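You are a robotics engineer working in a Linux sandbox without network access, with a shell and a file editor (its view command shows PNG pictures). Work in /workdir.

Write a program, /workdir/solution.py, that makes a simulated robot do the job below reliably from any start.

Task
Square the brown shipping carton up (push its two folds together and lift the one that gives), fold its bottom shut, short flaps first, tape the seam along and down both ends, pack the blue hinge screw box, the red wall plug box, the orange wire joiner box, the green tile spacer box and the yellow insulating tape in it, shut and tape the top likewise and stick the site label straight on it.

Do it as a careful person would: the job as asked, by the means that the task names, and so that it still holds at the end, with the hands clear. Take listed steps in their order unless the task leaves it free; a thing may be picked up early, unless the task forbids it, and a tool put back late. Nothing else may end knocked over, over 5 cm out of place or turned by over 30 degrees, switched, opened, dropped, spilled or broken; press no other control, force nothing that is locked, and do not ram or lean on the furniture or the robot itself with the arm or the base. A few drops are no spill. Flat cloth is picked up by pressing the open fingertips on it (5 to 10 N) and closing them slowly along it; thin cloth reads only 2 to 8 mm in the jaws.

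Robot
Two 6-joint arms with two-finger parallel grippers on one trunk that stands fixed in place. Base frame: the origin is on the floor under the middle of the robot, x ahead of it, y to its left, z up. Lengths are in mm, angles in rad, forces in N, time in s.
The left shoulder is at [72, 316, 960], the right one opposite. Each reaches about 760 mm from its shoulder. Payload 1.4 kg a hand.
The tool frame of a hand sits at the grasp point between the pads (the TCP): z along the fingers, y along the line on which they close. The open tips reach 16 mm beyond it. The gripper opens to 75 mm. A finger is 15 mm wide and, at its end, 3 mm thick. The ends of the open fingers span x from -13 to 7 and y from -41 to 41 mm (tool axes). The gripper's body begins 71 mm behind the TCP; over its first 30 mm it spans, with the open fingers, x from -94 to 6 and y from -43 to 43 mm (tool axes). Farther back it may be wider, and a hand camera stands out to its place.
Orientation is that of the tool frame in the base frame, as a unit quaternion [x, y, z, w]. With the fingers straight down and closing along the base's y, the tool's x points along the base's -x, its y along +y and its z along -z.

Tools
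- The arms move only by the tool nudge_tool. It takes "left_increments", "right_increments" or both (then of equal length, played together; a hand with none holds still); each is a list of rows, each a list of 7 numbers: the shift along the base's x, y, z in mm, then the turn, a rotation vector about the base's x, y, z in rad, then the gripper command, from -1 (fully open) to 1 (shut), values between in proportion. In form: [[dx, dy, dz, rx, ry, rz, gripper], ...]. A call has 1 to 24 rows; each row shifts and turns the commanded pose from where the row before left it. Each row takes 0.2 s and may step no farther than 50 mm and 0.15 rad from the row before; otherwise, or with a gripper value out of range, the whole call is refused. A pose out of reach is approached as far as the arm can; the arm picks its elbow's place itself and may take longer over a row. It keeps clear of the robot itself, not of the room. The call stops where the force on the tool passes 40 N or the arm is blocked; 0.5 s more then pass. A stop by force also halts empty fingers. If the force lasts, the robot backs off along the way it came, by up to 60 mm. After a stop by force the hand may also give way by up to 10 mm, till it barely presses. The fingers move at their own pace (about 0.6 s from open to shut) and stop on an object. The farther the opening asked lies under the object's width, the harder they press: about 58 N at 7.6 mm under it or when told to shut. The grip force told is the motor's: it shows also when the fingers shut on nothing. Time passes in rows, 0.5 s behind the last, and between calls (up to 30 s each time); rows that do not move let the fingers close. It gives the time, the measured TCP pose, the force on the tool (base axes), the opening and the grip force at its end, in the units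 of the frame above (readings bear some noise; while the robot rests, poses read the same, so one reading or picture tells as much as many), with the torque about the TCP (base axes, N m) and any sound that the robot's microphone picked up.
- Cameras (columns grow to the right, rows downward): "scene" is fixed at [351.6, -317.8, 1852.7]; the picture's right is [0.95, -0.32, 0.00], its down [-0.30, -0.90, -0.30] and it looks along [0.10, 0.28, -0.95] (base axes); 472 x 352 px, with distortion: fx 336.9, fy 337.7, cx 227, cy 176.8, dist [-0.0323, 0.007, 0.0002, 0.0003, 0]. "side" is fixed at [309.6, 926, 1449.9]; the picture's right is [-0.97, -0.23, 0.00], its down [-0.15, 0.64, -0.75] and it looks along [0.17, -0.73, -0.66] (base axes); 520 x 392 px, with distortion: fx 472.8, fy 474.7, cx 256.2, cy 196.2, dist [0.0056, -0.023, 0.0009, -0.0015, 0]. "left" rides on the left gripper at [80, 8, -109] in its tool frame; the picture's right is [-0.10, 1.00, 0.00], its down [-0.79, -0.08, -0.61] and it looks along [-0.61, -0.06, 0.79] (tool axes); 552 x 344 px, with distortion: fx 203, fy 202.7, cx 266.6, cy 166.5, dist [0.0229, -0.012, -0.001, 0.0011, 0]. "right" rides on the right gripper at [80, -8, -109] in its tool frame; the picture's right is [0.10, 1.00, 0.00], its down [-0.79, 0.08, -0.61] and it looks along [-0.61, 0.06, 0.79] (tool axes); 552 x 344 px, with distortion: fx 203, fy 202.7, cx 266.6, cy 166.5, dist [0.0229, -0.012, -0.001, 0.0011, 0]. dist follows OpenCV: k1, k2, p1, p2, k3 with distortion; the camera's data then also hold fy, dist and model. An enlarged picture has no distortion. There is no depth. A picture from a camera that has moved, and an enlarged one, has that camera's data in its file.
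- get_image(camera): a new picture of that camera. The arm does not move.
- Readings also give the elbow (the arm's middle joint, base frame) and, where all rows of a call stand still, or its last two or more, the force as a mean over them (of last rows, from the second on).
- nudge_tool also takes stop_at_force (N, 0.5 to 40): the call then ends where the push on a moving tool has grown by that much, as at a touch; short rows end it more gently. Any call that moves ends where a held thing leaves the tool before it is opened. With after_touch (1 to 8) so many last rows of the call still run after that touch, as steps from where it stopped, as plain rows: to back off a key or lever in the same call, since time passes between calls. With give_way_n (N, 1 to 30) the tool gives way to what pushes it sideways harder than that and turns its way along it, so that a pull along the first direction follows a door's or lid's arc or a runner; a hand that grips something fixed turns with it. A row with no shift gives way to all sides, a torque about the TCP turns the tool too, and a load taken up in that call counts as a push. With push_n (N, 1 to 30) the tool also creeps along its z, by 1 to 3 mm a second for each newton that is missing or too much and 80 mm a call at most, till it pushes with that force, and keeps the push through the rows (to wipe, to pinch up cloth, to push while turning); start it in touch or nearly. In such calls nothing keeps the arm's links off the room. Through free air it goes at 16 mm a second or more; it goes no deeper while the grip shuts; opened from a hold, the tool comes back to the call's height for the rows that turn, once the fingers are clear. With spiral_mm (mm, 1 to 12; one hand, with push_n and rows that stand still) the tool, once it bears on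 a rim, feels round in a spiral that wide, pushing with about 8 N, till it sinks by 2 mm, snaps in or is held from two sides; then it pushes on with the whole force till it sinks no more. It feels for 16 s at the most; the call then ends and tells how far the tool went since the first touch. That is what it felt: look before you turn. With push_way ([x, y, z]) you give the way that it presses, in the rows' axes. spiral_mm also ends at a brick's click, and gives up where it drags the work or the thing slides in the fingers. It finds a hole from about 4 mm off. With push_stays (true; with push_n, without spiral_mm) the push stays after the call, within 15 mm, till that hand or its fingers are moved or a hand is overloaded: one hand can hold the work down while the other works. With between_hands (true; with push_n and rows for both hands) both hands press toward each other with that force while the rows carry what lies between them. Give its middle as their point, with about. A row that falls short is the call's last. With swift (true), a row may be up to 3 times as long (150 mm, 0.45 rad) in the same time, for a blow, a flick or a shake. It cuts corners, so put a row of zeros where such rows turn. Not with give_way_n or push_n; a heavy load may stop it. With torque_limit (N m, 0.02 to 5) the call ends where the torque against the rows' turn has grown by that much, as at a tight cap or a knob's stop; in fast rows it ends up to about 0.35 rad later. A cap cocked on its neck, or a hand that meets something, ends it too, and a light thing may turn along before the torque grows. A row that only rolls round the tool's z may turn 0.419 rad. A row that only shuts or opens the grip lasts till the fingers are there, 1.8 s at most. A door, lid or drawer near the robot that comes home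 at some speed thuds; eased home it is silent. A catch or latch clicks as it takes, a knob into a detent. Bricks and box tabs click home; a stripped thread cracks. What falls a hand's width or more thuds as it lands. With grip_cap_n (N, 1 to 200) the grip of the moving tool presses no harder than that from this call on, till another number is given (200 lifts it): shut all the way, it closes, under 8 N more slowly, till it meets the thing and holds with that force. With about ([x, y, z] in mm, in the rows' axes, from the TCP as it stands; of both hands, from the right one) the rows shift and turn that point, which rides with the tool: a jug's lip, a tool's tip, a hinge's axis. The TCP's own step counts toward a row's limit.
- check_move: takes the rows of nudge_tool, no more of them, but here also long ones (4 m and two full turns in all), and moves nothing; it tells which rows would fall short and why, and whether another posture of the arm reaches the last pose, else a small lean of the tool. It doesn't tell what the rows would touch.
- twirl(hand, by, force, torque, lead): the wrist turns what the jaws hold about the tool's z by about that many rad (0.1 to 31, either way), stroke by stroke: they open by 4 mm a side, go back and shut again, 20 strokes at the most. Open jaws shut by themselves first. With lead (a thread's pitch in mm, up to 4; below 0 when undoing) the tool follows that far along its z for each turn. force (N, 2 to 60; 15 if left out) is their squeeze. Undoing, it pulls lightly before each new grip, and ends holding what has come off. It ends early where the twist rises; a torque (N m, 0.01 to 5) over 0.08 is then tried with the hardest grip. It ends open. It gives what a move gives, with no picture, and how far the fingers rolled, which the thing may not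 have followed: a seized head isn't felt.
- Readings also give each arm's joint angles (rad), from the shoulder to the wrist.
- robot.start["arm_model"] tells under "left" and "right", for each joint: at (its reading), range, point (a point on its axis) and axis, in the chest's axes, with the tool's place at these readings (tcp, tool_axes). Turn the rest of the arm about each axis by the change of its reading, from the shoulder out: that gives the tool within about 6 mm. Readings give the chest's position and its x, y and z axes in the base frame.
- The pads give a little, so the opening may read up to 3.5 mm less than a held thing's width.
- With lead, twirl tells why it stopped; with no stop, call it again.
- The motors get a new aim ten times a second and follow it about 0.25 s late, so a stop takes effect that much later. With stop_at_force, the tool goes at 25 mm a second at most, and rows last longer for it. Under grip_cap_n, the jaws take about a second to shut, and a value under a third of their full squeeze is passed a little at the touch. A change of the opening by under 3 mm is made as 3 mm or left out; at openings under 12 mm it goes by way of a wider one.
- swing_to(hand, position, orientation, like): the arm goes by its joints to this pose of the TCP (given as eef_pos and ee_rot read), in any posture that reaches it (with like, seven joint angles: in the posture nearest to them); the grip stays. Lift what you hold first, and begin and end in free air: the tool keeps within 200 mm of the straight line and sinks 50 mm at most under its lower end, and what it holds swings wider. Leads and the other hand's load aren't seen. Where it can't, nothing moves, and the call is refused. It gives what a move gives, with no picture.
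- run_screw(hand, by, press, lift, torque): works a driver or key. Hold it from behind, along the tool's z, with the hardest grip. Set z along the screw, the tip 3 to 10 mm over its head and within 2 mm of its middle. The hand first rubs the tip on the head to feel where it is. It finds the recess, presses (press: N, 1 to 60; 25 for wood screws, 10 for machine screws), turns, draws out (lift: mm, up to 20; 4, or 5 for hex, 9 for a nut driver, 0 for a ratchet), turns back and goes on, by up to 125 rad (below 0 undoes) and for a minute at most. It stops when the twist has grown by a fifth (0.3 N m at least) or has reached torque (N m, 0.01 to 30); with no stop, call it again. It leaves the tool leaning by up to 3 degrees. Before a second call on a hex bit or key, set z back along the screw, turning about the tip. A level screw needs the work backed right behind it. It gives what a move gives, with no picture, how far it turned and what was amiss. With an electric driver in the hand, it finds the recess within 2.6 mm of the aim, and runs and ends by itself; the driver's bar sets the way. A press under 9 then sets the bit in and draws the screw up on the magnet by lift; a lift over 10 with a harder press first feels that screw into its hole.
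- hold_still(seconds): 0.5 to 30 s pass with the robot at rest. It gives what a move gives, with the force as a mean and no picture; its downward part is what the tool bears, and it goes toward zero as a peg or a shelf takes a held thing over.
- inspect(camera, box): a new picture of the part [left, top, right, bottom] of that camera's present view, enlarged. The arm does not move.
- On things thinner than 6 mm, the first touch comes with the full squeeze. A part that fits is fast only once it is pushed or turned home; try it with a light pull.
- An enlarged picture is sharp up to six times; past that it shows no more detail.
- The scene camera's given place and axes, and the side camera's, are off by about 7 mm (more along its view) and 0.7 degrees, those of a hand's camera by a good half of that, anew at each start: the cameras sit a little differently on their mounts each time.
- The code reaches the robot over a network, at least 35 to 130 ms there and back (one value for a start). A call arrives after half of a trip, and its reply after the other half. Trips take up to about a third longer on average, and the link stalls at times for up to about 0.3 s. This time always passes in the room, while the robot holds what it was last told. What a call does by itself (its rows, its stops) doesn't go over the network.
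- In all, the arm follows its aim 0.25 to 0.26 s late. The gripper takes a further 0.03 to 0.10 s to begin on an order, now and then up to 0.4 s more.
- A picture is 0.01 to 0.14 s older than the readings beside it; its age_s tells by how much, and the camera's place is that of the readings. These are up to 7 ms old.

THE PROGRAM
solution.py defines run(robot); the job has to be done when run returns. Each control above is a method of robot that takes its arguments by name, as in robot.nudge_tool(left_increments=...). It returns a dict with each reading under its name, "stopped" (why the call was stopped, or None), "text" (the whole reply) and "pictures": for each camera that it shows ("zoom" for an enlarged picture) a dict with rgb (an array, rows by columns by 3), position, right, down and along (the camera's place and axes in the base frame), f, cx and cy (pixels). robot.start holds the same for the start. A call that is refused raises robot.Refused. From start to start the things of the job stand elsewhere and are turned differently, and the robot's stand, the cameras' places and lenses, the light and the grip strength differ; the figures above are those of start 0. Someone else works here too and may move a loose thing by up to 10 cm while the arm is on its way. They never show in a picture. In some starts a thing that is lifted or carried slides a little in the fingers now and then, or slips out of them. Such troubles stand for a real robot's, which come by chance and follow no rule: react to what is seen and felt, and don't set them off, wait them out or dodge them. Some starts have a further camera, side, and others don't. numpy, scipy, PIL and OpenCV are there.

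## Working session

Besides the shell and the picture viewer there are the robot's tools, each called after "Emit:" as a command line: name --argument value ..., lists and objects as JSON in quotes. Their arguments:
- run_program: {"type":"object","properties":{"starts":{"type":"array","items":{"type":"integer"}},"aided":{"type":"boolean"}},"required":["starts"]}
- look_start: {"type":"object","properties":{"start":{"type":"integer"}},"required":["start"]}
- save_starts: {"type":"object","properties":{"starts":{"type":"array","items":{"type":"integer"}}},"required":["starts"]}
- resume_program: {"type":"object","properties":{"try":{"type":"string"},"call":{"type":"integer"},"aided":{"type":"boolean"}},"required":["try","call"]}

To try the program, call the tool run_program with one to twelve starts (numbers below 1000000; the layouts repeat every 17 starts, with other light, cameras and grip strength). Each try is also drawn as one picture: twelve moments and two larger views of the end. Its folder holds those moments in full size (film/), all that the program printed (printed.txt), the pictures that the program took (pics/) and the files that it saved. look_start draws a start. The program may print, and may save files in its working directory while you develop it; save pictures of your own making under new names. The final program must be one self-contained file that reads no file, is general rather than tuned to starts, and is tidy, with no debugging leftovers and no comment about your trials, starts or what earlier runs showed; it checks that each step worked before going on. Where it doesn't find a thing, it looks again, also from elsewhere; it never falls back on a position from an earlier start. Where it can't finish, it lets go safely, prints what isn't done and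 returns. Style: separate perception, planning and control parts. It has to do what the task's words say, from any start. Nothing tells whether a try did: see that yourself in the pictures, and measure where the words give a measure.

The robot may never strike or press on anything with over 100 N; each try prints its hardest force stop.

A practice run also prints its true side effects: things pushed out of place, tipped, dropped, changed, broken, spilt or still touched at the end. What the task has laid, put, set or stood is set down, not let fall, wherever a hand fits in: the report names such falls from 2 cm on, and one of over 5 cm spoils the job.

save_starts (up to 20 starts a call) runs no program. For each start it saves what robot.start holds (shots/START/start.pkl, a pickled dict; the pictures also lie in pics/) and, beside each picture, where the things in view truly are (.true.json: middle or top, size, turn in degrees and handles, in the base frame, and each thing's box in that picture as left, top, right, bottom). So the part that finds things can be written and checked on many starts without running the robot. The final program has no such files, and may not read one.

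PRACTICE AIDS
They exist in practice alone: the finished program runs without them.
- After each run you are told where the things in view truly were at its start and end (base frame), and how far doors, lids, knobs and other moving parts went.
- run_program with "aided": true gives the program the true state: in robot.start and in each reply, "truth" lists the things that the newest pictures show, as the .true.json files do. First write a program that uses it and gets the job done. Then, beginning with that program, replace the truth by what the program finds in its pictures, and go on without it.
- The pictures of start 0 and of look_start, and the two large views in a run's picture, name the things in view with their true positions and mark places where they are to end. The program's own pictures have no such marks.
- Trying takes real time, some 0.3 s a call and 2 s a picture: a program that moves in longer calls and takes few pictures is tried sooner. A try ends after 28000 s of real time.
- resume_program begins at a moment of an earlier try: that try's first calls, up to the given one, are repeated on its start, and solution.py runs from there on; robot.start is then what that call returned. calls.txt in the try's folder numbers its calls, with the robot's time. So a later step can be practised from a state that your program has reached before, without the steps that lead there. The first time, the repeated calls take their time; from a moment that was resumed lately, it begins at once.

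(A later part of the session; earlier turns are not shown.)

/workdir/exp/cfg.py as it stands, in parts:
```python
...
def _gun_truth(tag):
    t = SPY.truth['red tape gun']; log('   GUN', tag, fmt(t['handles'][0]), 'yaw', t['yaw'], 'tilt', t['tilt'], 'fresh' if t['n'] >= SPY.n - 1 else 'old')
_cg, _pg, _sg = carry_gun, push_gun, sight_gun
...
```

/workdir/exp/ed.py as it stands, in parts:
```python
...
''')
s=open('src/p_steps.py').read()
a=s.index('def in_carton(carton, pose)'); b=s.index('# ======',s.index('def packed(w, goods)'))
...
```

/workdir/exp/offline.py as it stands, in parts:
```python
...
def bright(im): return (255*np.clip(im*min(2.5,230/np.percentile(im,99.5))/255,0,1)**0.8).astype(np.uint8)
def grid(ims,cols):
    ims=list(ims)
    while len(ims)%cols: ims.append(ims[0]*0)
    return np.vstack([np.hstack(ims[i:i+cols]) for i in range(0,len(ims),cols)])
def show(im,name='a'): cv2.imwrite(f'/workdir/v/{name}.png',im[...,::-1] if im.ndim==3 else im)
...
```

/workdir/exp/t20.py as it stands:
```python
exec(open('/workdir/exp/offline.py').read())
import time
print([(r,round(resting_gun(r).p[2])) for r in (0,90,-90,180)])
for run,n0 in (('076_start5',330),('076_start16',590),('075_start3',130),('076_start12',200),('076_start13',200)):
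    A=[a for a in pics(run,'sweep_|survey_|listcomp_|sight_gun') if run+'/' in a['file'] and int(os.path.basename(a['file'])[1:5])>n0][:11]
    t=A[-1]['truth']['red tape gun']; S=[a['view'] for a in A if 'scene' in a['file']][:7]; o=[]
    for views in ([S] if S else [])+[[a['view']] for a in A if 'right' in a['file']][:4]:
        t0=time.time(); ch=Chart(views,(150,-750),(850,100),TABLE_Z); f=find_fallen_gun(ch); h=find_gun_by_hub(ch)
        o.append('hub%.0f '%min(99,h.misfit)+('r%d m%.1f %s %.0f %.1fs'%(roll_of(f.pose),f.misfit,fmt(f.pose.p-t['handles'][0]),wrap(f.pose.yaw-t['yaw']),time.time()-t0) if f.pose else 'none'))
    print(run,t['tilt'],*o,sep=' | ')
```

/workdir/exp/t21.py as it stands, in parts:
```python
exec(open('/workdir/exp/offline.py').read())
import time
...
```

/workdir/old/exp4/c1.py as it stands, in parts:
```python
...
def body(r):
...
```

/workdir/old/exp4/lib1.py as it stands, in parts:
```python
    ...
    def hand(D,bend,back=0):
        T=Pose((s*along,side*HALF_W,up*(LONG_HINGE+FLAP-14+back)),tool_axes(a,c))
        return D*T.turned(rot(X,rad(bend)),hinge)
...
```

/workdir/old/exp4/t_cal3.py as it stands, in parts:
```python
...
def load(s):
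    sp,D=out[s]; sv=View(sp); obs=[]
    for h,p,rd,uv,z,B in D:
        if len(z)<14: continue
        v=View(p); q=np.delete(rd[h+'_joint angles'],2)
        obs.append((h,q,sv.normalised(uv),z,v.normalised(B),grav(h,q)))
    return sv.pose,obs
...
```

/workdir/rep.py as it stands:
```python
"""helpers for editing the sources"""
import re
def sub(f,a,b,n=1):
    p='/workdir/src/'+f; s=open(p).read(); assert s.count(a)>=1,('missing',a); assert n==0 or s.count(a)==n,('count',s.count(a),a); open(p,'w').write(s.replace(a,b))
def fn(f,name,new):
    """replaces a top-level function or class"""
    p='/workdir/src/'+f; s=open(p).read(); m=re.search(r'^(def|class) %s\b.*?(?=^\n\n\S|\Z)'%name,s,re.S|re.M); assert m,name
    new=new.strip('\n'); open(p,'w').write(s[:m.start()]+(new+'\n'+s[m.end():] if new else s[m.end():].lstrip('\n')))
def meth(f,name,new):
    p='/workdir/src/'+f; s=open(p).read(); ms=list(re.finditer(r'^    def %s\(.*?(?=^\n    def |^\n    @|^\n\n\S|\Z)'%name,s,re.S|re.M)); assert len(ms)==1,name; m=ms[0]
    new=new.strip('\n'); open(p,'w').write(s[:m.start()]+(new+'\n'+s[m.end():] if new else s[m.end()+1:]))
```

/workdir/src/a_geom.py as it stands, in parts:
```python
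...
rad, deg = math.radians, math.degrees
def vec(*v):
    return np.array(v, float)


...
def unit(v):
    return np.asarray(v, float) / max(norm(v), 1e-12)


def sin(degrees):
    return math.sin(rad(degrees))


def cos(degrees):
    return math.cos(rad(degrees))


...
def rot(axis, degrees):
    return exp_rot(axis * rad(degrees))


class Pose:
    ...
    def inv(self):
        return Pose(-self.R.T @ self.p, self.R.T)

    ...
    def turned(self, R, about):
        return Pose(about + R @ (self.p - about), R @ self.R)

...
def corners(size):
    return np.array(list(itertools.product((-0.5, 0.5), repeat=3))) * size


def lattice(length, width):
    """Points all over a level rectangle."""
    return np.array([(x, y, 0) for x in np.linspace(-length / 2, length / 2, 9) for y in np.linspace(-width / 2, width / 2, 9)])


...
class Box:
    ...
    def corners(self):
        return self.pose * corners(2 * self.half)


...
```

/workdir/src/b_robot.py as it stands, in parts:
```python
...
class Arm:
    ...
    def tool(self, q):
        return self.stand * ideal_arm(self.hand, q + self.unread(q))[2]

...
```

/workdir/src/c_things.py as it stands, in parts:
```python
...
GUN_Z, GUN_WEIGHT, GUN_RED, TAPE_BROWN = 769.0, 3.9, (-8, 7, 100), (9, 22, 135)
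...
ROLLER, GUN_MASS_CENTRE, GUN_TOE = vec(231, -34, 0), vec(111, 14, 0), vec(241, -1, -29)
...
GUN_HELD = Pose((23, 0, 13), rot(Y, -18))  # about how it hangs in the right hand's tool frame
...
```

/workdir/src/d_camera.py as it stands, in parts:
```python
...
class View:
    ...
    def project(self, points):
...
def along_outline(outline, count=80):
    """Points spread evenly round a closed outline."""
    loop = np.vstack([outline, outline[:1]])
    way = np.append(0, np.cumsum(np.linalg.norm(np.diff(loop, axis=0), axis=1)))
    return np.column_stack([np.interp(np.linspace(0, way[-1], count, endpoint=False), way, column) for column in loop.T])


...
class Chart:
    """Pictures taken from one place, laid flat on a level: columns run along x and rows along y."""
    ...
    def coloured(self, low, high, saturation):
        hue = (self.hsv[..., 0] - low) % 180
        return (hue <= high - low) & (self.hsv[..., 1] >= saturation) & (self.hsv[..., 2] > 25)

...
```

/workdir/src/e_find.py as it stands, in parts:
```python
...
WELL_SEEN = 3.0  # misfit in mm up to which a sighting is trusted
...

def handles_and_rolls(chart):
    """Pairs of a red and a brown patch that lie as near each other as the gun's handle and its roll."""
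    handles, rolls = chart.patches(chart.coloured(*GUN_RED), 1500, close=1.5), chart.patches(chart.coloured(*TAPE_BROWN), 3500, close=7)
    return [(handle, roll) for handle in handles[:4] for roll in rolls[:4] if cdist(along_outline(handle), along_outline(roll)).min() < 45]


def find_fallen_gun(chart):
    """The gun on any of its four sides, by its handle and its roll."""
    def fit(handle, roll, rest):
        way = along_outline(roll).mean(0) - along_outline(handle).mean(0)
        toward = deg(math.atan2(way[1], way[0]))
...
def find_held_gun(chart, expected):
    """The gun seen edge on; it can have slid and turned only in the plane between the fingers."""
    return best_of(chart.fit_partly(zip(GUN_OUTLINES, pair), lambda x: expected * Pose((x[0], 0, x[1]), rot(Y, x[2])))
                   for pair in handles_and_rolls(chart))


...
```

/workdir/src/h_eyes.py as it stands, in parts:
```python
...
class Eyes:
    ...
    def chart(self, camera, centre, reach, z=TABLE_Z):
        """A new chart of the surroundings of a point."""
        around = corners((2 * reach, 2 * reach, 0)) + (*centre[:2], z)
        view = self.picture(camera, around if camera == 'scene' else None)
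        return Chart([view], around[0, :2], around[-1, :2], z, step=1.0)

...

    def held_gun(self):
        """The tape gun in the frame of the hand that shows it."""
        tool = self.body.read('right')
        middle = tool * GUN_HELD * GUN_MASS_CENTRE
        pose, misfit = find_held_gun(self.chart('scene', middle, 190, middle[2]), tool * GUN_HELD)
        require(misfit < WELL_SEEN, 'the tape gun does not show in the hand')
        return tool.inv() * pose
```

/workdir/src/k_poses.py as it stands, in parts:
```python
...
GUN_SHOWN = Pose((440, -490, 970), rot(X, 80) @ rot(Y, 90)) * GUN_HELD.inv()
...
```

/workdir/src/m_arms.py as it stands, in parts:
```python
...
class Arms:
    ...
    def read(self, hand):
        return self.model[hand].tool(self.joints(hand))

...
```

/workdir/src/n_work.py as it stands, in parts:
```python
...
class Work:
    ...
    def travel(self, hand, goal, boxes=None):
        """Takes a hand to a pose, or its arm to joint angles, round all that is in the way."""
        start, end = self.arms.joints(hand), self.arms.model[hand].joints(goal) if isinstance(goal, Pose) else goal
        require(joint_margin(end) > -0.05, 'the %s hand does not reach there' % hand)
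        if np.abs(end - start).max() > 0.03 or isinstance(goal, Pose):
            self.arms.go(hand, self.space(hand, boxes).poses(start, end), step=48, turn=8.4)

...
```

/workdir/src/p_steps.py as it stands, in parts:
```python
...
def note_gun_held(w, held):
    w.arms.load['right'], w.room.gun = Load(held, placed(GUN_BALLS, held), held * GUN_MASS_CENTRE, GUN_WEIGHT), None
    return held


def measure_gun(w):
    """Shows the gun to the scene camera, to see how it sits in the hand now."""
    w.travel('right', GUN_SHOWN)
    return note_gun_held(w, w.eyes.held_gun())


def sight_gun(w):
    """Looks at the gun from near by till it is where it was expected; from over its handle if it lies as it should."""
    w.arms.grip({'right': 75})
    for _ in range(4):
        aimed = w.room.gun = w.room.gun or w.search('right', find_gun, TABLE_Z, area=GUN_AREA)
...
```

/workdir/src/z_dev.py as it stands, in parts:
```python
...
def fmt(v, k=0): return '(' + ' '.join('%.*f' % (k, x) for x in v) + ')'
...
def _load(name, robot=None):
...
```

```bash
cd /workdir; ./ov 078 7 | cut -c1-150; grep -H "INJECTED\|GUN dropped" runs/078*/log.txt | cut -c10-110
```

```text
## 078_start20
   10: #284 held_gun:5 the tape gun does not show in the hand
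   10: #294 held_gun:5 the tape gun does not show in the hand
   10: #302 held_gun:5 the tape gun does not show in the hand
   10: #312 held_gun:5 the tape gun does not show in the hand
   10: #320 held_gun:5 the tape gun does not show in the hand
   10: #326 step failed: the tape gun does not show in the hand
   10: again @332
## 078_start22
   2: #117 SEEN L(520 6) y-0.1 s-1 (0 0 0 0)  TRUE L(511 -3) y-2.0 s-2 (0 0 1 0)
   25: #751 step failed: injected slip
   25: again @762
   == end (resume at 925)
## 078_start24
   17: again @515
   25: #673 held_gun:5 the tape gun does not show in the hand
   25: #683 measure_gun:2 heard: thud
   25: #739 grip_handle:7 something is in the way of the right hand
   25: #787 grip_handle:7 something is in the way of the right hand
   25: #844 grip_handle:7 something is in the way of the right hand
   25: #909 grip_handle:9 the tape gun's handle is not between the fingers
## 078_start25
   16: again @491
   == end (resume at 838)
## 078_start26
   14: #434 pick_up:10 stopped in row 5 (left hand): the held thing left the tool; the commanded pose is now the measured one
   14: #434 step failed: the move was stopped: stopped in row 5 (left hand): the held thing left the tool; the commanded pose is now the measured one
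   14: again @440
   14: again @459
   14: #494 set_down:6 stopped in row 1 (left hand): the held thing left the tool; the commanded pose is now the measured one
   14: #494 step failed: the move was stopped: stopped in row 1 (left hand): the held thing left the tool; the commanded pose is now the measured one
   14: again @500
## 078_start27
   2: #87 pin_lower_layer:4 CHECK left hand would fall short: row 7, 8 (row 7: the arm would meet the robot's body; short by 4.0 mm and 0.
   25: #682 step failed: injected slip
   25: again @687
   25: #756 tape_left_half:9 CHECK left hand would fall short: row 1 (row 1: the arm would meet the robot's body; short by 7.0 mm and 0.035
   25: again @805
   25: #850 tape_left_half:9 CHECK left hand would fall short: row 1 (row 1: the arm would meet the robot's body; short by 17.0 mm and 0.07
   26: #915 stick_label:7 the right hand does not reach there
## 078_start28
   14: #430 pick_up:6 the blue hinge screw box is not between the fingers
   14: again @440
   == end (resume at 845)
## 078_start29
   1: again @77
   17: again @637
   18: #680 pick_up:10 stopped in row 5 (left hand): the held thing left the tool; the commanded pose is now the measured one
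   18: #680 step failed: the move was stopped: stopped in row 5 (left hand): the held thing left the tool; the commanded pose is now the measured one
   18: again @686
   18: again @705
   25: #835 grip_handle:6 the fingers do not get down round the tape gun's handle
## 078_start30
   2: again @117
   14: again @477
   15: again @530
   25: #746 held_gun:5 the tape gun does not show in the hand
   25: #754 measure_gun:2 heard: thud stopped in row 12 (right hand): the held thing left the tool; the commanded pose is now the measur
   25: #783 sight_gun:5 the tape gun is not to be found
   25: #813 sight_gun:5 the tape gun is not to be found
## 078_start31
   15: #479 step failed: the red wall plug box does not go down into its place
   15: #486 recover:10 CHECK left hand would fall short: row 3 (row 3: joint 4 at its end (1 is at the shoulder); short by 45.0 mm an
   15: #488 recover:5 CHECK left hand would fall short: row 1 (row 1: the arm can't take that pose from this posture; short by 11.0 
   15: #490 recover:10 CHECK left hand would fall short: row 3 (row 3: joint 4 at its end (1 is at the shoulder); short by 45.0 mm an
   15: #492 recover:5 CHECK left hand would fall short: row 1 (row 1: the arm can't take that pose from this posture; short by 11.0 
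   15: #494 recover:10 CHECK left hand would fall short: row 3 (row 3: joint 4 at its end (1 is at the shoulder); short by 45.0 mm an
   15: #496 recover:5 CHECK left hand would fall short: row 1 (row 1: the arm can't take that pose from this posture; short by 11.0 
## 078_start32
   10: again @383
   26: #893 stick_label:7 the right hand does not reach there
   26: again @901
   == end (resume at 961)
## 078_start33
   16: again @478
   17: again @534
   17: #552 set_down:6 stopped in row 9 (left hand): the held thing left the tool; the commanded pose is now the measured one
   17: #552 step failed: the move was stopped: stopped in row 9 (left hand): the held thing left the tool; the commanded pose is now the measured one
   17: again @558
   25: again @819
   26: #927 stick_label:7 the right hand does not reach there
start22/log.txt:   INJECTED SLIP
start22/log.txt:   GUN dropped (448 16 1085) yaw 94.0 tilt 89 fresh
start24/log.txt:   INJECTED SLIP
start24/log.txt:   GUN dropped (358 -226 772) yaw -37.0 tilt 90 fresh
start27/log.txt:   INJECTED SLIP
start27/log.txt:   GUN dropped (296 -441 769) yaw -6.0 tilt 0 fresh
start30/log.txt:   INJECTED SLIP
start30/log.txt:   GUN dropped (352 -218 761) yaw 11.0 tilt 175 fresh
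```

```bash
cd /workdir; export OMP_NUM_THREADS=1; cat > exp/t23.py <<'EOF'
exec(open('/workdir/exp/offline.py').read())
ims=[]
for run in sys.argv[1:]:
  for f in sorted(glob.glob('/workdir/runs/%s/p*_held_gun_scene.pkl'%run))[:40]:
    a=_load(f); tool=a['tools']['right']; middle=tool*GUN_HELD*GUN_MASS_CENTRE
    around=corners((380,380,0))+middle; ch=Chart([a['view']],around[0,:2],around[-1,:2],middle[2],step=1.0)
    pose,mis=find_held_gun(ch,tool*GUN_HELD); g=a['truth']['red tape gun']; p=tool.inv()*g['handles'][0]; d=tool.R.T@unit(np.subtract(g['centre'],g['handles'][0]))
    h=pose and tool.inv()*pose
    s='%s %s mis %.1f'%(f.split('/')[-2][4:],f.split('/')[-1][1:5],mis)+(' fit %s %.0f'%(fmt(h.p),deg(math.atan2(h.R[2,0],h.R[0,0]))) if h else '')+' true %s %.0f'%(fmt(p),deg(math.atan2(d[2],d[0])))
    if mis>WELL_SEEN:
        print(s); im=cv2.resize(bright(a['view'].rgb),(400,300)); ims.append(im); break
if ims: show(grid(ims,4))
EOF
rm -f v/a.png; python3 exp/t23.py 078_start20 078_start24 078_start29 078_start30; grep -n "def fit_partly" -A22 src/*.py | cut -d- -f2- | cut -c1-170; grep -n "^WELL_SEEN" src/*.py
```

```text
start20 0285 mis inf true (19 -3 14) 15
start24 0674 mis 3.1 fit (22 0 15) 21 true (22 -1 9) 21
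start29 0959 mis inf true (28 -2 7) 10
start30 0747 mis 3.4 fit (26 0 17) 16 true (23 -3 12) 14
src/d_camera.py:122:    def fit_partly(self, pairs, place):
123-        """Likewise for shapes that are partly hidden, among the poses that `place` gives for two shifts and a turn."""
124-        pairs = [(shape, along_outline(patch)) for shape, patch in pairs]
125-
126-        def misfit(x, scale):
127-            gaps = np.concatenate([beyond_hull(points, self.shadow(place(x) * shape)) for shape, points in pairs])
128-            return np.where(gaps > 0, gaps, scale * np.tanh(gaps / scale))
129-
130-        x = np.zeros(3)
131-        for scale in (6, 3, 1.5):
132-            x = least_squares(misfit, x, loss='soft_l1', f_scale=scale, bounds=(-50, 50), max_nfev=25, args=(scale,)).x
133-        return place(x), float(np.abs(misfit(x, 4)).mean() ** 2 / 2)
src/e_find.py:8:WELL_SEEN = 3.0  # misfit in mm up to which a sighting is trusted
```

View /workdir/v/a.png

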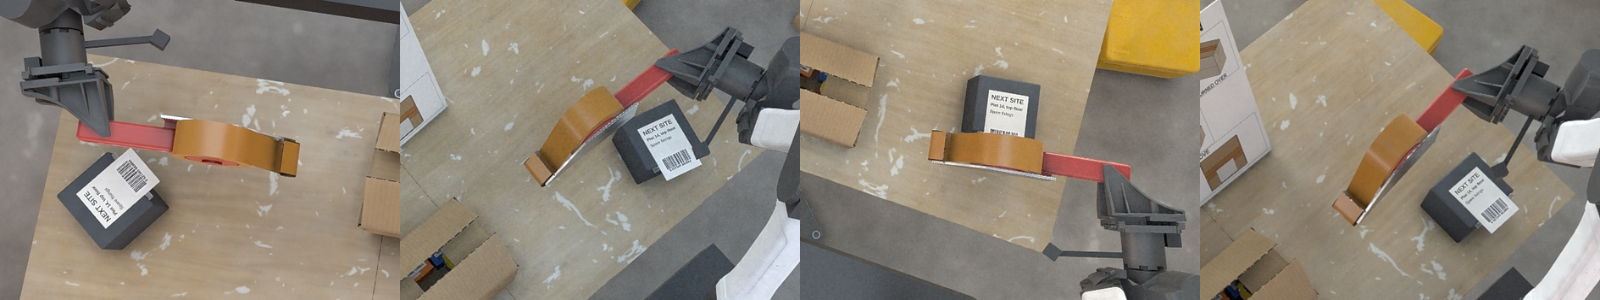

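```bash
cd /workdir; export OMP_NUM_THREADS=1; sed -n '/def coloured/,/def shadow/p' src/d_camera.py | head -30; cat > /tmp/d.py <<'EOF'
exec(open('/workdir/exp/offline.py').read())
for run in sorted(glob.glob('/workdir/runs/07[68]*')):
    fs=sorted(glob.glob(run+'/p*_held_gun_scene.pkl'))
    if not fs: continue
    a=_load(fs[0]); tool=a['tools']['right']; middle=tool*GUN_HELD*GUN_MASS_CENTRE
    around=corners((380,380,0))+middle; ch=Chart([a['view']],around[0,:2],around[-1,:2],middle[2],step=1.0)
    G=tool*GUN_HELD; hsv=cv2.cvtColor(a['view'].rgb,cv2.COLOR_RGB2HSV); o=[]
    for P in (G*(lattice(50,6)[:,[0,2,1]]+(25,-11,0)),G*(lattice(50,16)[:,[0,2,1]]+(125,-25,0))):
        uv=a['view'].project(P).astype(int); v=hsv[uv[:,1],uv[:,0]].astype(int); v[:,0]=(v[:,0]+90)%180-90; o.append(fmt(np.median(v,0)))
    print(run[14:],*o,'%.1f'%find_held_gun(ch,G)[1],end=' | ')
EOF
python3 /tmp/d.py
```

```text
    def coloured(self, low, high, saturation):
        hue = (self.hsv[..., 0] - low) % 180
        return (hue <= high - low) & (self.hsv[..., 1] >= saturation) & (self.hsv[..., 2] > 25)

    def patches(self, mask, least, close=3.0, thin=2.0):
        """Convex outlines (x, y) of the mask's patches of at least that area, the largest first."""
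        mask = cv2.morphologyEx(mask.astype(np.uint8), cv2.MORPH_CLOSE, disc(close / self.step))
        cv2.drawContours(mask, cv2.findContours(mask, cv2.RETR_EXTERNAL, cv2.CHAIN_APPROX_SIMPLE)[0], -1, 1, cv2.FILLED)
        mask = cv2.morphologyEx(mask, cv2.MORPH_OPEN, disc(thin / self.step))
        hulls = [cv2.convexHull(c) for c in cv2.findContours(mask, cv2.RETR_EXTERNAL, cv2.CHAIN_APPROX_SIMPLE)[0]]
        hulls = [(self.low + self.step * h[:, 0]).astype(np.float32) for h in hulls]
        return sorted((h for h in hulls if cv2.contourArea(h) >= least), key=cv2.contourArea, reverse=True)

    def shadow(self, points):
076_start10 (1 168 84) (5 166 68) 1.6 | 076_start11 (0 150 111) (8 123 79) 1.6 | 076_start13 (-1 152 116) (23 26 73) 2.2 | 076_start14 (-3 113 118) (18 111 121) inf | 076_start15 (0 159 103) (16 169 102) 1.9 | 076_start16 (1 155 138) (16 155 146) 1.8 | 076_start4 (0 139 134) (-76 20 115) 2.1 | 076_start5 (0 160 131) (12 63 95) 2.2 | 076_start7 (1 164 107) (13 128 84) 2.0 | 076_start8 (-1 148 112) (12 146 100) 1.5 | 076_start9 (-1 136 127) (16 158 129) inf | 078_start20 (-1 133 128) (14 140 131) inf | 078_start22 (-3 112 122) (15 160 115) 2.6 | 078_start24 (0 151 113) (11 131 100) 1.9 | 078_start25 (0 157 107) (16 154 98) 2.3 | 078_start26 (1 107 147) (19 53 89) 1.9 | 078_start27 (1 157 123) (19 60 82) 2.1 | 078_start28 (1 165 129) (15 170 135) 2.1 | 078_start29 (1 159 164) (15 161 172) 1.3 | 078_start30 (1 160 102) (13 165 101) 2.0 | 078_start31 (-1 126 123) (15 152 129) 2.2 | 078_start32 (0 140 127) (26 39 83) 1.8 | 078_start33 (0 150 101) (25 39 73) 1.4 | 
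```

```bash
cd /workdir; export OMP_NUM_THREADS=1; cat > /tmp/e.py <<'EOF'
from rep import *
fn('e_find.py','handles_and_rolls','''
def handles_and_rolls(chart):
    """Pairs of a red and a brown patch that lie as near each other as the gun's handle and its roll; glare may pale either."""
    def patches(colour, share, area, close):
        return chart.patches(chart.coloured(*colour[:2], share * colour[2]), area, close=close)[:4]

    return [(handle, roll) for share in (1.1, 0.95, 0.8, 0.68)
            for handle, roll in itertools.product(patches(GUN_RED, min(share, 0.9), 1300, 1.5), patches(TAPE_BROWN, share, 3500, 7))
            if cv2.contourArea(roll) < 16000 and cdist(along_outline(handle), along_outline(roll)).min() < 45]
''')
meth('h_eyes.py','held_gun','''
    def held_gun(self):
        """The tape gun in the frame of the hand that shows it, or None."""
        tool = self.body.read('right')
        middle = tool * GUN_HELD * GUN_MASS_CENTRE
        pose, misfit = find_held_gun(self.chart('scene', middle, 190, middle[2]), tool * GUN_HELD)
        return tool.inv() * pose if misfit < 2 * WELL_SEEN else None
''')
fn('p_steps.py','measure_gun','''
def measure_gun(w):
    """Shows the gun to the scene camera, to see whether it has slid in the hand."""
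    for turn in (0, 20):
        w.travel('right', GUN_SHOWN.turned(rot(X, -turn), GUN_SHOWN.p))
        held = w.eyes.held_gun()
        if held:
            return note_gun_held(w, held)
    return w.arms.load['right'].pose
''')
EOF
python3 /tmp/e.py; cat > /tmp/d.py <<'EOF'
exec(open('/workdir/exp/offline.py').read())
import time
E=[]; t0=time.time()
for run in sorted(glob.glob('/workdir/runs/07[68]*'))[int(sys.argv[1])::2]:
  for f in sorted(glob.glob(run+'/p*_held_gun_scene.pkl'))[:9:2]:
    a=_load(f); tool=a['tools']['right']; middle=tool*GUN_HELD*GUN_MASS_CENTRE
    around=corners((380,380,0))+middle; ch=Chart([a['view']],around[0,:2],around[-1,:2],middle[2],step=1.0)
    pose,mis=find_held_gun(ch,tool*GUN_HELD); g=a['truth']['red tape gun']; p=tool.inv()*g['handles'][0]; d=tool.R.T@unit(np.subtract(g['centre'],g['handles'][0]))
    if not pose: print(f[14:],'none'); continue
    h=tool.inv()*pose; th=math.atan2(d[2],d[0]); tr=p+231*vec(math.cos(th),0,math.sin(th)); e=(h*vec(231,0,0)-tr)[[0,2]]; E.append((*e,mis))
    if mis>3 or abs(e[1]-5)>9: print(f[14:32],fmt(e),'%.1f'%mis)
E=np.array(E); print(len(E),E.mean(0),E.std(0),'%.1fs each'%((time.time()-t0)/len(E)))
EOF
python3 /tmp/d.py 0 > /tmp/o1 & python3 /tmp/d.py 1; wait; cat /tmp/o1; python3 exp/t20.py 2>&1 | tail -8 | cut -c1-150
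```

```text
078_start22/p0798_ (1 1) 3.0
48 [1.5 3.4 1.8] [2.4 2.5 0.5] 0.2s each
39 [2.3 2.2 1.5] [1.5 2.8 0.2] 0.1s each
[(0, 769), (90, 761), (-90, 772), (180, 760)]
076_start5 | 176 | hub99 r180 m1.6 (7 -7 -1) -2 0.8s | hub21 r180 m5.6 (6 -3 -1) -9 0.8s | hub17 none | hub20 r180 m3.0 (10 -5 -1) -1 0.8s | hub99 r90
076_start16 | 176 | hub99 none | hub21 r0 m5.2 (188 -35 8) -141 0.5s | hub99 none | hub99 r180 m1.0 (16 -4 -1) -1 1.1s | hub99 r0 m24.9 (194 -36 8) -1
075_start3 | 90 | hub99 r-90 m2.6 (4 4 0) -1 0.5s | hub99 r-90 m3.8 (4 1 0) 4 0.4s | hub99 r-90 m3.7 (5 1 0) -2 0.6s | hub99 r-90 m2.4 (5 2 0) -2 0.2s
076_start12 | 0 | hub2 r0 m1.4 (10 -3 0) 1 1.5s | hub16 r0 m2.9 (-12 -3 0) 0 0.9s | hub2 r0 m1.8 (9 -2 0) 1 1.5s | hub2 r0 m2.1 (8 -4 0) 0 1.4s | hub2
076_start13 | 0 | hub1 r0 m1.6 (-1 -7 0) -0 1.2s | hub2 r0 m1.3 (5 2 0) 1 1.5s | hub1 r0 m1.4 (7 1 0) 1 0.9s | hub2 r0 m1.3 (5 4 0) 1 1.2s
```

```bash
cd /workdir; ./lg 078_start25 16 16 . | cut -c1-125 | head -24; echo; ./lg 078_start31 15 15 . | cut -c1-150 | head -16; sed -n '/^# PLANNING: packing/,$p' src/k_poses.py
```

```text
# PLANNING: packing
# ======================================================================================
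FLOOR = 2 * CARD - TOP  # height of the carton's floor in its frame
SPARE = 8               # by how much the fingers open to let go
HOVER = 70              # from how far the hand takes its last look at a thing
# The boxes lie two by two on the floor; the roll lies on either pair. Each spot is x, y and the height of what is under it.
SPOTS = dict(zip(GOODS, ([(46, -70, 0)], [(-30, -68, 0)], [(46, 34, 0)], [(-29, 35, 0)], [(8, 15, 36), (8, -40, 40), (8, -60, 40)])))

# grip: the tool in the thing's frame; pick: the tool's pose; places: where the thing may go
Taking = collections.namedtuple('Taking', 'ease grip pick places')


def slots(goods):
    """The poses, in the carton's frame, that a thing may be packed in."""
    return [level_pose(x, y, FLOOR + under + goods.size[2] / 2, 90) for x, y, under in SPOTS[goods]]


def goods_balls(goods):
    length, width, height = goods.size
    if goods.round:
        return np.column_stack([ring((0, 0, 0), (length - height) / 2)[::3], np.full(11, height / 2)])
    ends = corners(vec(length, width, height) - 8)
    return np.vstack([beads(a, b, 4, 15) for a, b in zip(ends[:4], ends[4:])])


def grips(goods):
    """Ways to hold a thing across its width, from above, each with how awkward it is."""
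    height = goods.size[2]
    for tilt, along in itertools.product((-3, 0, 5, 10, 15, 20, 25, 30, 40, 50), (0,) if goods.round else (-26, -13, 0, 13, 26)):
        rise = max(height / 2 - 3 - tilt / 10, 20 - height / 2 + 6 * sin(abs(tilt)))
        yield abs(tilt) / 15 + abs(along) / 20, Pose((along, 0, rise), heading(90 - tilt, 180))


def setting_down(space, goods, grip, places):
    """The easiest tool pose that sets a thing down at one of the places, if need be tipped on its lower edge; its ease and the place."""
    poses = [((place * Pose(R=rot(X, lean))).moved(goods.size[1] / 2 * sin(abs(lean)) * Z) * grip, lean, place)
             for place in places for lean in (0, -6, 6, -12, 12, -18, 18)]
    return max(((pose, space.ease(pose, 7) - abs(lean) / 12, place) for pose, lean, place in poses), key=lambda way: way[1])


def plan_taking(arm, room, goods, places):
    """Of the grips that suit setting a thing down at one of the places, the best for taking it from where it lies."""
    boxes, lying = room.boxes(without=(goods,)), room.goods[goods]
    picking, placing = Space(arm, hand_balls(75), boxes), Space(arm, hand_balls(goods.size[1] + SPARE), boxes)
    options = [(setting_down(placing, goods, grip, places)[1], strain, grip) for strain, grip in grips(goods)]
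    least, plans = max(option[0] for option in options) - 4, []
    for place_ease, strain, grip in options:
        for turn, lean in itertools.product(range(0, 360, 20 if goods.round else 180), (0, -8, 8, -16, 16, -24, 24)):
            if place_ease > least:
                pick = lying * Pose(R=rot(Z, turn) @ rot(X, lean)) * grip
                lowest = min((pick * vec(-3, side, 16))[2] for side in (-39, 39))
                pick = pick.moved(max(0, TABLE_Z + 4 - lowest) * Z)
                ease = min(picking.ease(pick, 7), picking.ease(pick.backed(HOVER), 7)) - lean ** 2 / (20 if goods.round else 80)
                plans.append((ease + place_ease - strain, Taking(ease, grip, pick, places)))
    return max(plans, key=lambda plan: plan[0])[1]


def clearing(room, goods):
    """Poses at a free spot of the table near the left arm, where a thing can be set down to take it anew."""
    others = Obstacles(room.boxes(without=(goods,)))
    spots = [vec(x, y, TABLE_Z + goods.size[2] / 2) for x in range(390, 560, 20) for y in range(220, 420, 20)]
    spot = max(spots, key=lambda spot: min(105, others.clearance(np.append(spot, 0)[None])) - norm(spot[:2] - (440, 300)) / 20)
    return [level_pose(*spot, yaw) for yaw in (180, 150, 210)]


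def plan_packing(arm, room, goods):
    """How to take a thing, and where to put it: in the carton or, if no grip suits that, nearer on the table."""
    direct = plan_taking(arm, room, goods, [room.carton.pose * slot for slot in slots(goods)])
    roundabout = direct if direct.ease > 0 else plan_taking(arm, room, goods, clearing(room, goods))
    plan = roundabout if roundabout.ease > direct.ease + 3 else direct
    require(plan.ease > -20, 'the %s is out of reach' % goods.name)
    return plan
```

```bash
cd /workdir; st(){ awk -v s="$2" '/^== /{on=($2==s)} on' runs/$1/log.txt; }; st 078_start25 16 | sed 's/ | S.*//' | cut -c1-110 | head -22; echo; st 078_start31 15 | sed 's/ | S.*//'| cut -c1-120 | head -14
```

```text
== 16 packing the orange wire joiner box (resume at 466, t=623)
#470 approach_goods:2 L(287 516 1064) e(2 2 -2) F(-0 -1 -0) w75.0
#472 approach_goods:6 L(624 248 819) e(-5 2 1) F(-5 -0 0) w75.0
#475 pick_up:2 L(642 240 791) e(-2 0 4) F(-2 0 0) w75.0
#477 pick_up:3 L(663 231 759) e(2 1 6) F(-3 1 -0) w75.0
#479 pick_up:5 L(662 232 756) e(1 1 3) F(0 1 0) w47.7
#481 pick_up:10 L(637 243 806) e(-0 1 -2) F(4 -1 -1) w47.5
#483 set_down:6 L(400 402 831) e(1 2 -0) F(2 1 -1) w47.5
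#485 set_down:7 L(401 402 824) e(1 2 4) F(-1 0 1) w47.5
#487 set_down:8 L(400 400 758) e(2 2 3) F(-0 -1 1) w47.5
#489 set_down:17 L(400 399 758) e(2 1 3) F(-0 0 0) w57.6
#491 set_down:18 L(399 399 829) e(-1 -1 -2) F(-0 1 -0) w57.6
== 16 packing the orange wire joiner box (resume at 491, t=647)
#493 carton:4 L(284 514 1064) e(-1 -0 -2) F(0 -1 -2) w57.6
   SEEN S(443 -12) y-0.4 s1 (-1 2 -1 -1)  TRUE S(440 -11) y0.0 s2 (1 1 -0 -1) fits (1.10) 1 1.10
#496 approach_goods:2 L(282 514 1066) e(-2 0 0) F(-0 1 0) w74.5
#498 approach_goods:6 L(420 401 830) e(-1 1 3) F(-3 -1 0) w74.5
#501 pick_up:2 L(416 402 797) e(-1 1 5) F(1 -0 1) w74.5
#503 pick_up:3 L(418 401 756) e(2 1 4) F(0 -2 1) w74.5
#505 pick_up:5 L(417 402 754) e(1 1 2) F(-1 -0 0) w47.5
#507 pick_up:10 L(416 402 814) e(-1 1 -1) F(-2 -1 -2) w47.5
#509 set_down:6 L(482 3 971) e(0 3 5) F(-3 4 -4) w47.5

== 15 packing the red wall plug box (resume at 453, t=642)
#457 approach_goods:2 L(288 502 1058) e(4 -1 0) F(0 0 1) w74.6
#459 approach_goods:6 L(397 187 832) e(4 -0 5) F(0 0 2) w74.6
#462 approach_goods:6 L(391 229 827) e(1 -2 -1) F(1 -1 -0) w74.6
#465 pick_up:2 L(403 235 798) e(2 1 4) F(-2 -1 0) w74.6
#467 pick_up:3 L(408 234 759) e(0 -0 2) F(-0 0 1) w74.6
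#469 pick_up:5 L(410 234 759) e(2 0 2) F(-1 0 1) w54.0
#471 pick_up:10 L(399 235 815) e(1 1 -2) F(-0 0 -2) w54.0
#473 set_down:6 L(426 -47 964) e(3 -0 -1) F(-4 3 -3) w54.0
#475 set_down:7 L(420 -46 825) e(-1 1 -7) F(1 -0 -0) w54.0
#477 set_down:8 L(421 -63 788) e(4 -2 8) F(1 -0 0) w54.0
#479 set_down:10 L(430 -53 966) e(7 -6 1) F(4 -3 0) w54.0
   !! step failed: the red wall plug box does not go down into its place
#481 wait:1
```

```bash
cd /workdir; sed -n '/def poses/,/def viewpoint/p' src/j_route.py | head -44; st(){ awk -v s="$2" '/^== /{on=($2==s)} on' runs/$1/log.txt; }; st 078_start31 15 | sed 's/ | S.*//'| cut -c1-220 | sed -n 15,19p; st 078_start27 25 | grep -B3 -A2 "CHECK" | sed 's/ | S.*//'| cut -c1-120 | head -6; st 078_start27 25 | grep SEEN | cut -c1-110 | head -12
```

```text
    def poses(self, start, goal):
        """The route as tool poses, about a row apart."""
        poses = []
        for q in self.route(start, goal):
            a, b = self.arm.tool(start), self.arm.tool(q)
            n = math.ceil(max(norm(a.p - b.p) / 36, a.angle_to(b) / 7, np.abs(q - start).max() / 0.14, 1))
            poses += [self.arm.tool(start + (q - start) * (i + 1) / n) for i in range(n)]
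            start = q
        return poses

    def way_out(self, pose):
        """Where a short, straight move from a tight place leads that gains room the soonest."""
        ways = [unit(way) for way in itertools.product((-1, 0, 1), (-1, 0, 1), (0, 0.4, 1)) if any(way)] + [-pose.R[:, 2]]
        way = max(ways, key=lambda way: sum(self.ease(pose.moved(far * way), 20) / far for far in range(5, 55, 5)))
        return pose.moved(50 * way)

    def way_up(self, pose, rise):
        """Tool poses that lead up out of a narrow place, each as free as a small sidestep can make it."""
        rng, path = np.random.default_rng(2), [pose]
        while path[-1].p[2] < pose.p[2] + rise:
            above = path[-1].moved(12 * Z)
            steps = np.vstack([np.zeros(6), rng.normal(size=(50, 6)) * (2.5, 2.5, 0, 0.025, 0.025, 0.01)])
            trials = [(above.turned(exp_rot(step[3:]), above.p).moved(step[:3]), norm(step / (1, 1, 1, 0.01, 0.01, 0.01))) for step in steps]
            path.append(max(trials, key=lambda trial: self.ease(trial[0], 14) - 0.15 * trial[1])[0])
        return path

    def viewpoint(self, lens, points, normal, seed):
#483 recover:5 L(448 -68 970) e(20 -16 6) F(0 -1 -2) w54.0 R(294 -514 1060) e(2 -2 -0) F(0 0 -1) w0.0
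#485 recover:10 R(293 -512 1061) e(5 -5 0) F(0 -0 1) w0.0
#486 recover:10 w0.0 CHECK left hand would fall short: row 3 (row 3: joint 4 at its end (1 is at the shoulder); short by 45.0 mm and 0.122 rad; another posture of the arm reache
#487 wait:1
#488 recover:5 w0.0 CHECK left hand would fall short: row 1 (row 1: the arm can't take that pose from this posture; short by 11.0 mm and 0.017 rad; no clear posture reaches the
#751 tape_left_half:6 L(377 -30 867) e(-4 -2 -10) F(0 0 19) w58.9
#753 tape_left_half:8 R(559 107 1063) e(90 -51 16) F(-3 -3 -7) w21.9
#755 tape_left_half:8 R(467 155 1049) e(-2 -3 3) F(1 3 -3) w21.9
#756 tape_left_half:9 w0.0 CHECK left hand would fall short: row 1 (row 1: the arm would meet the robot's body; short by
#757 tape_left_half:9 L(378 -29 867) e(-4 -1 -9) F(-0 0 18) w58.9
#759 tape_left_half:10 R(467 129 1042) e(-3 -6 -3) F(0 8 -2) w21.9 heard: rip
   SEEN S(440 -29) y1.8 s1 (47 53 75 87)  TRUE S(441 -30) y2.0 s1 (47 53 88 88) fits (1.16) 1 1.16
   SEEN S(440 -29) y1.8 s1 (47 53 72 87)  TRUE S(441 -30) y2.0 s1 (47 53 88 88) fits (1.16) 1 1.16
   SEEN S(440 -29) y1.7 s1 (47 53 73 87)  TRUE S(441 -30) y2.0 s1 (47 53 88 88) fits (1.16) 1 1.16
   SEEN S(440 -29) y1.8 s1 (47 53 73 88)  TRUE S(441 -30) y2.0 s1 (47 53 88 88) fits (1.17) 1 1.17
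   SEEN S(441 -28) y1.6 s1 (90 90 90 90)  TRUE S(441 -30) y2.0 s1 (90 90 90 90) fits (1.24 1.00) 2 1.24
   SEEN S(441 -29) y1.5 s1 (90 90 90 90)  TRUE S(441 -30) y2.0 s1 (90 90 90 90) fits (1.30) 1 1.30
   SEEN S(441 -29) y1.6 s1 (90 90 90 90)  TRUE S(441 -30) y2.0 s1 (90 90 90 90) fits (1.32) 1 1.32
   SEEN S(441 -28) y1.6 s1 (90 90 90 90)  TRUE S(441 -30) y2.0 s1 (90 90 90 90) fits (1.31) 1 1.31
   SEEN S(441 -28) y1.6 s1 (90 90 90 90)  TRUE S(441 -30) y2.0 s1 (90 90 90 90) fits (1.31) 1 1.31
   SEEN S(441 -28) y1.7 s1 (90 90 90 90)  TRUE S(441 -30) y2.0 s1 (90 90 90 90) fits (1.32) 1 1.32
```

```bash
cd /workdir; sed -n '/^class Arm/,$p' src/b_robot.py | head -50; grep -n "def joint_margin" -A3 src/b_robot.py; grep -n "^LOW\|^HIGH\|JOINT_" src/b_robot.py | head -4; python3 - <<'EOF'
import pickle,numpy as np
np.set_printoptions(precision=2,suppress=True)
for n,name,at,kw,r in pickle.load(open('/workdir/runs/078_start31/hist.pkl','rb')):
    if 472<n<486 and name=='nudge_tool' and 'left_increments' in kw: print(n,at,np.array(r['left_joint angles']),np.array(kw['left_increments']).sum(0)[:6])
EOF
```

```text
class Arm:
    """An arm as it truly is: sagging, with joint zeros that are off (rad), on a stand that is off, with its camera."""

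    def __init__(self, hand, zeros=0.0, stand_shift=0.0, stand_turn=0.0, mount=None):
        self.hand, self.zeros, self.mount = hand, zeros, mount or MOUNT[hand]
        turn = exp_rot(vec(-2 * SIDE[hand], -23, -4 * SIDE[hand]) / 1000 + stand_turn)
        self.stand = Pose().turned(turn, arm_base(hand)).moved(vec(5, 0, -2) + stand_shift)

    def unread(self, q):
        """By how much the joints stand beyond their readings."""
        wrist = 1.9 * math.sin(q[1] + q[2] + q[3])
        elbow = wrist + 5.2 * math.sin(q[1] + q[2] - FOREARM_BEND)
        shoulder = elbow + 8 * math.sin(q[1])
        return self.zeros + vec(0, 0.8 * shoulder, 1.1 * elbow, 2.5 * wrist, 0, 0) / 1000

    def tool(self, q):
        return self.stand * ideal_arm(self.hand, q + self.unread(q))[2]

    def joints(self, pose):
        q = ideal_joints(self.hand, self.stand.inv() * pose)
        return q - self.unread(q)

    def margin(self, poses):
        return min(joint_margin(self.joints(pose)) for pose in poses)

    def balls(self, q, outline):
        """Balls round the arm's links and round the hand, whose outline is given in the tool frame."""
        (_, shoulder, elbow, pitch, wrist, _), axes, tool = ideal_arm(self.hand, q + self.unread(q))
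        motor = wrist + 55 * SIDE[self.hand] * axes[4]
        bracket = elbow + 60 * exp_rot(-(math.pi / 2 - FOREARM_BEND) * axes[2]) @ unit(pitch - elbow)
        links = ((0.7 * shoulder + 0.3 * elbow, elbow, 46, 45), (elbow, bracket, 56, 30), (bracket, pitch, 56, 40), (elbow, pitch, 50, 60),
                 (pitch, motor, 40, 35), (wrist, motor, 36, 30))
        return placed(np.vstack([placed(outline, tool)] + [beads(*link) for link in links]), self.stand)

    def command(self, pose):
        """The aim to give the robot so that the soft arm rests at the pose while it exerts the pose's loads."""
        q = self.joints(pose)
        points, axes, _ = ideal_arm(self.hand, q)
        torque = sum(np.cross(axes, point - points) @ force / 1000 for force, point in pose.loads)
        return ideal_arm(self.hand, np.clip(q + torque / JOINT_STIFFNESS, JOINT_LOW, JOINT_HIGH))[2]
52:def joint_margin(q):
53-    return float(min(np.min(q - JOINT_LOW), np.min(JOINT_HIGH - q)))
54-
55-
11:JOINT_LOW = vec(-2.57, -1.52, FOREARM_BEND + 0.12, -1.52, 0.1, -2.045)
12:JOINT_HIGH = vec(3.0, 2.04, 3.04, 1.52, 3.04, 2.045)
13:JOINT_STIFFNESS = vec(80, 80, 80, 10, 10, 10)  # N m / rad
53:    return float(min(np.min(q - JOINT_LOW), np.min(JOINT_HIGH - q)))
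473 set_down:6 [ 0.76  0.9   0.    0.49  1.42  1.37 -0.78] [  20.99 -281.46  153.32    0.06   -0.11   -1.62]
475 set_down:7 [ 0.75  1.18  0.    0.52  1.36  1.32 -0.82] [   0.86   -3.23 -135.3     0.12    0.18   -0.04]
477 set_down:8 [ 0.78  1.09  0.    0.83  1.03  1.32 -0.77] [ -4.81 -15.96 -52.05  -0.04  -0.02   0.02]
479 set_down:10 [ 0.76  0.92  0.    0.45  1.42  1.36 -0.78] [  4.03  19.11 187.41  -0.07  -0.15   0.02]
483 recover:5 [ 0.76  0.99  0.    0.31  1.41  1.36 -0.78] [ 5.6  -4.22 -0.91 -0.01 -0.    0.  ]
```

```bash
cd /workdir; sed -n '/^def ideal_joints/,/^def joint_margin/p' src/b_robot.py; grep -n "joint_margin\|\.margin(" src/[c-y]*.py | cut -c1-170; head -22 src/a_geom.py | grep import;  st(){ awk -v s="$2" '/^== /{on=($2==s)} on' runs/$1/log.txt; }; st 078_start32 26 | sed 's/ | S.*//'| cut -c1-120 | head -14
```

```text
def ideal_joints(hand, pose):
    """The inverse of ideal_arm; toward a pose that is too far, the arm is stretched straight."""
    s = SIDE[hand]
    wrist = pose.p - pose.R @ TCP_FROM_WRIST - arm_base(hand)
    yaw = math.atan2(wrist[1], wrist[0])
    R = exp_rot(-yaw * Z) @ pose.R
    pitch, swing, roll = math.atan2(-R[2, 2], R[0, 2]), math.asin(np.clip(R[1, 2], -1, 1)), math.atan2(R[1, 0], R[1, 1])
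    out, up = math.hypot(*wrist[:2]) - 20 - WRIST_LINK * math.cos(pitch), wrist[2] + WRIST_LINK * math.sin(pitch)
    bend = math.acos(np.clip((out ** 2 + up ** 2 - UPPER_ARM ** 2 - FOREARM ** 2) / (2 * UPPER_ARM * FOREARM), -1, 1))
    shoulder = math.atan2(out, up) - math.atan2(FOREARM * math.sin(bend), UPPER_ARM + FOREARM * math.cos(bend))
    elbow = bend + FOREARM_BEND
    return vec(-s * yaw, shoulder, elbow, wrap(pitch - shoulder - elbow + math.pi / 2, 2 * math.pi), math.pi / 2 + s * swing, -s * roll)


def joint_margin(q):
src/j_route.py:42:        strain = max(0.0, 0.1 - joint_margin(q))
src/j_route.py:131:            if view.inside(view.project(points), 15).all() and self.arm.margin([pose]) > 0.15:
src/k_poses.py:235:        if release.R[2, 2] < 0 and arm.margin([release, release.moved(45 * Z)]) > 0.1 and hand_ease(arm, release, opening, others, other_arm) > 4:
src/k_poses.py:293:        return min(min(space.clearance(q), 100 * joint_margin(q)) for q in joints)
src/n_work.py:29:        require(joint_margin(end) > -0.05, 'the %s hand does not reach there' % hand)
import collections
import copy
import functools
import itertools
import math
import re
import cv2
import numpy as np
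from scipy.optimize import least_squares
from scipy.spatial import ConvexHull
from scipy.spatial.distance import cdist
from scipy.spatial.transform import Rotation
== 26 sticking the label on (resume at 886, t=1165)
#890 sight_label:4 R(246 -566 915) e(-1 -1 5) F(0 0 1) w75.0
#893 stick_label:5 L(283 514 1069) e(-4 -3 1) F(1 1 -1) w0.0 R(245 -567 912) e(-2 -2 2) F(0 1 -0) w30.0
   !! TROUBLE at stick_label:7 the right hand does not reach there
   !! step failed: the right hand does not reach there
#895 wait:1
#897 recover:5 L(281 512 1070) e(-1 -1 2) F(1 1 1) w0.0 R(245 -567 912) e(-1 -0 -0) F(-1 2 -1) w30.0
#899 recover:6 R(244 -568 913) e(-1 -1 1) F(0 0 0) w45.0
#901 recover:10 R(284 -519 1063) e(-1 -8 -3) F(-2 1 -2) w45.0
   SEEN S(438 -23) y1.4 s2 (90 90 90 90)  TRUE S(436 -24) y2.0 s1 (90 90 90 90) fits (1.22) 1 1.22
== 26 sticking the label on (resume at 901, t=1177)
#905 sight_label:4 R(361 -527 956) e(-1 -2 1) F(1 -1 1) w45.0
#908 stick_label:5 L(281 512 1070) e(-1 -1 2) F(-0 0 0) w0.0 R(361 -526 955) e(0 -1 -0) F(-0 -1 0) w30.0
#910 stick_label:7 R(347 -547 835) e(15 -14 7) F(1 0 1) w30.0
```

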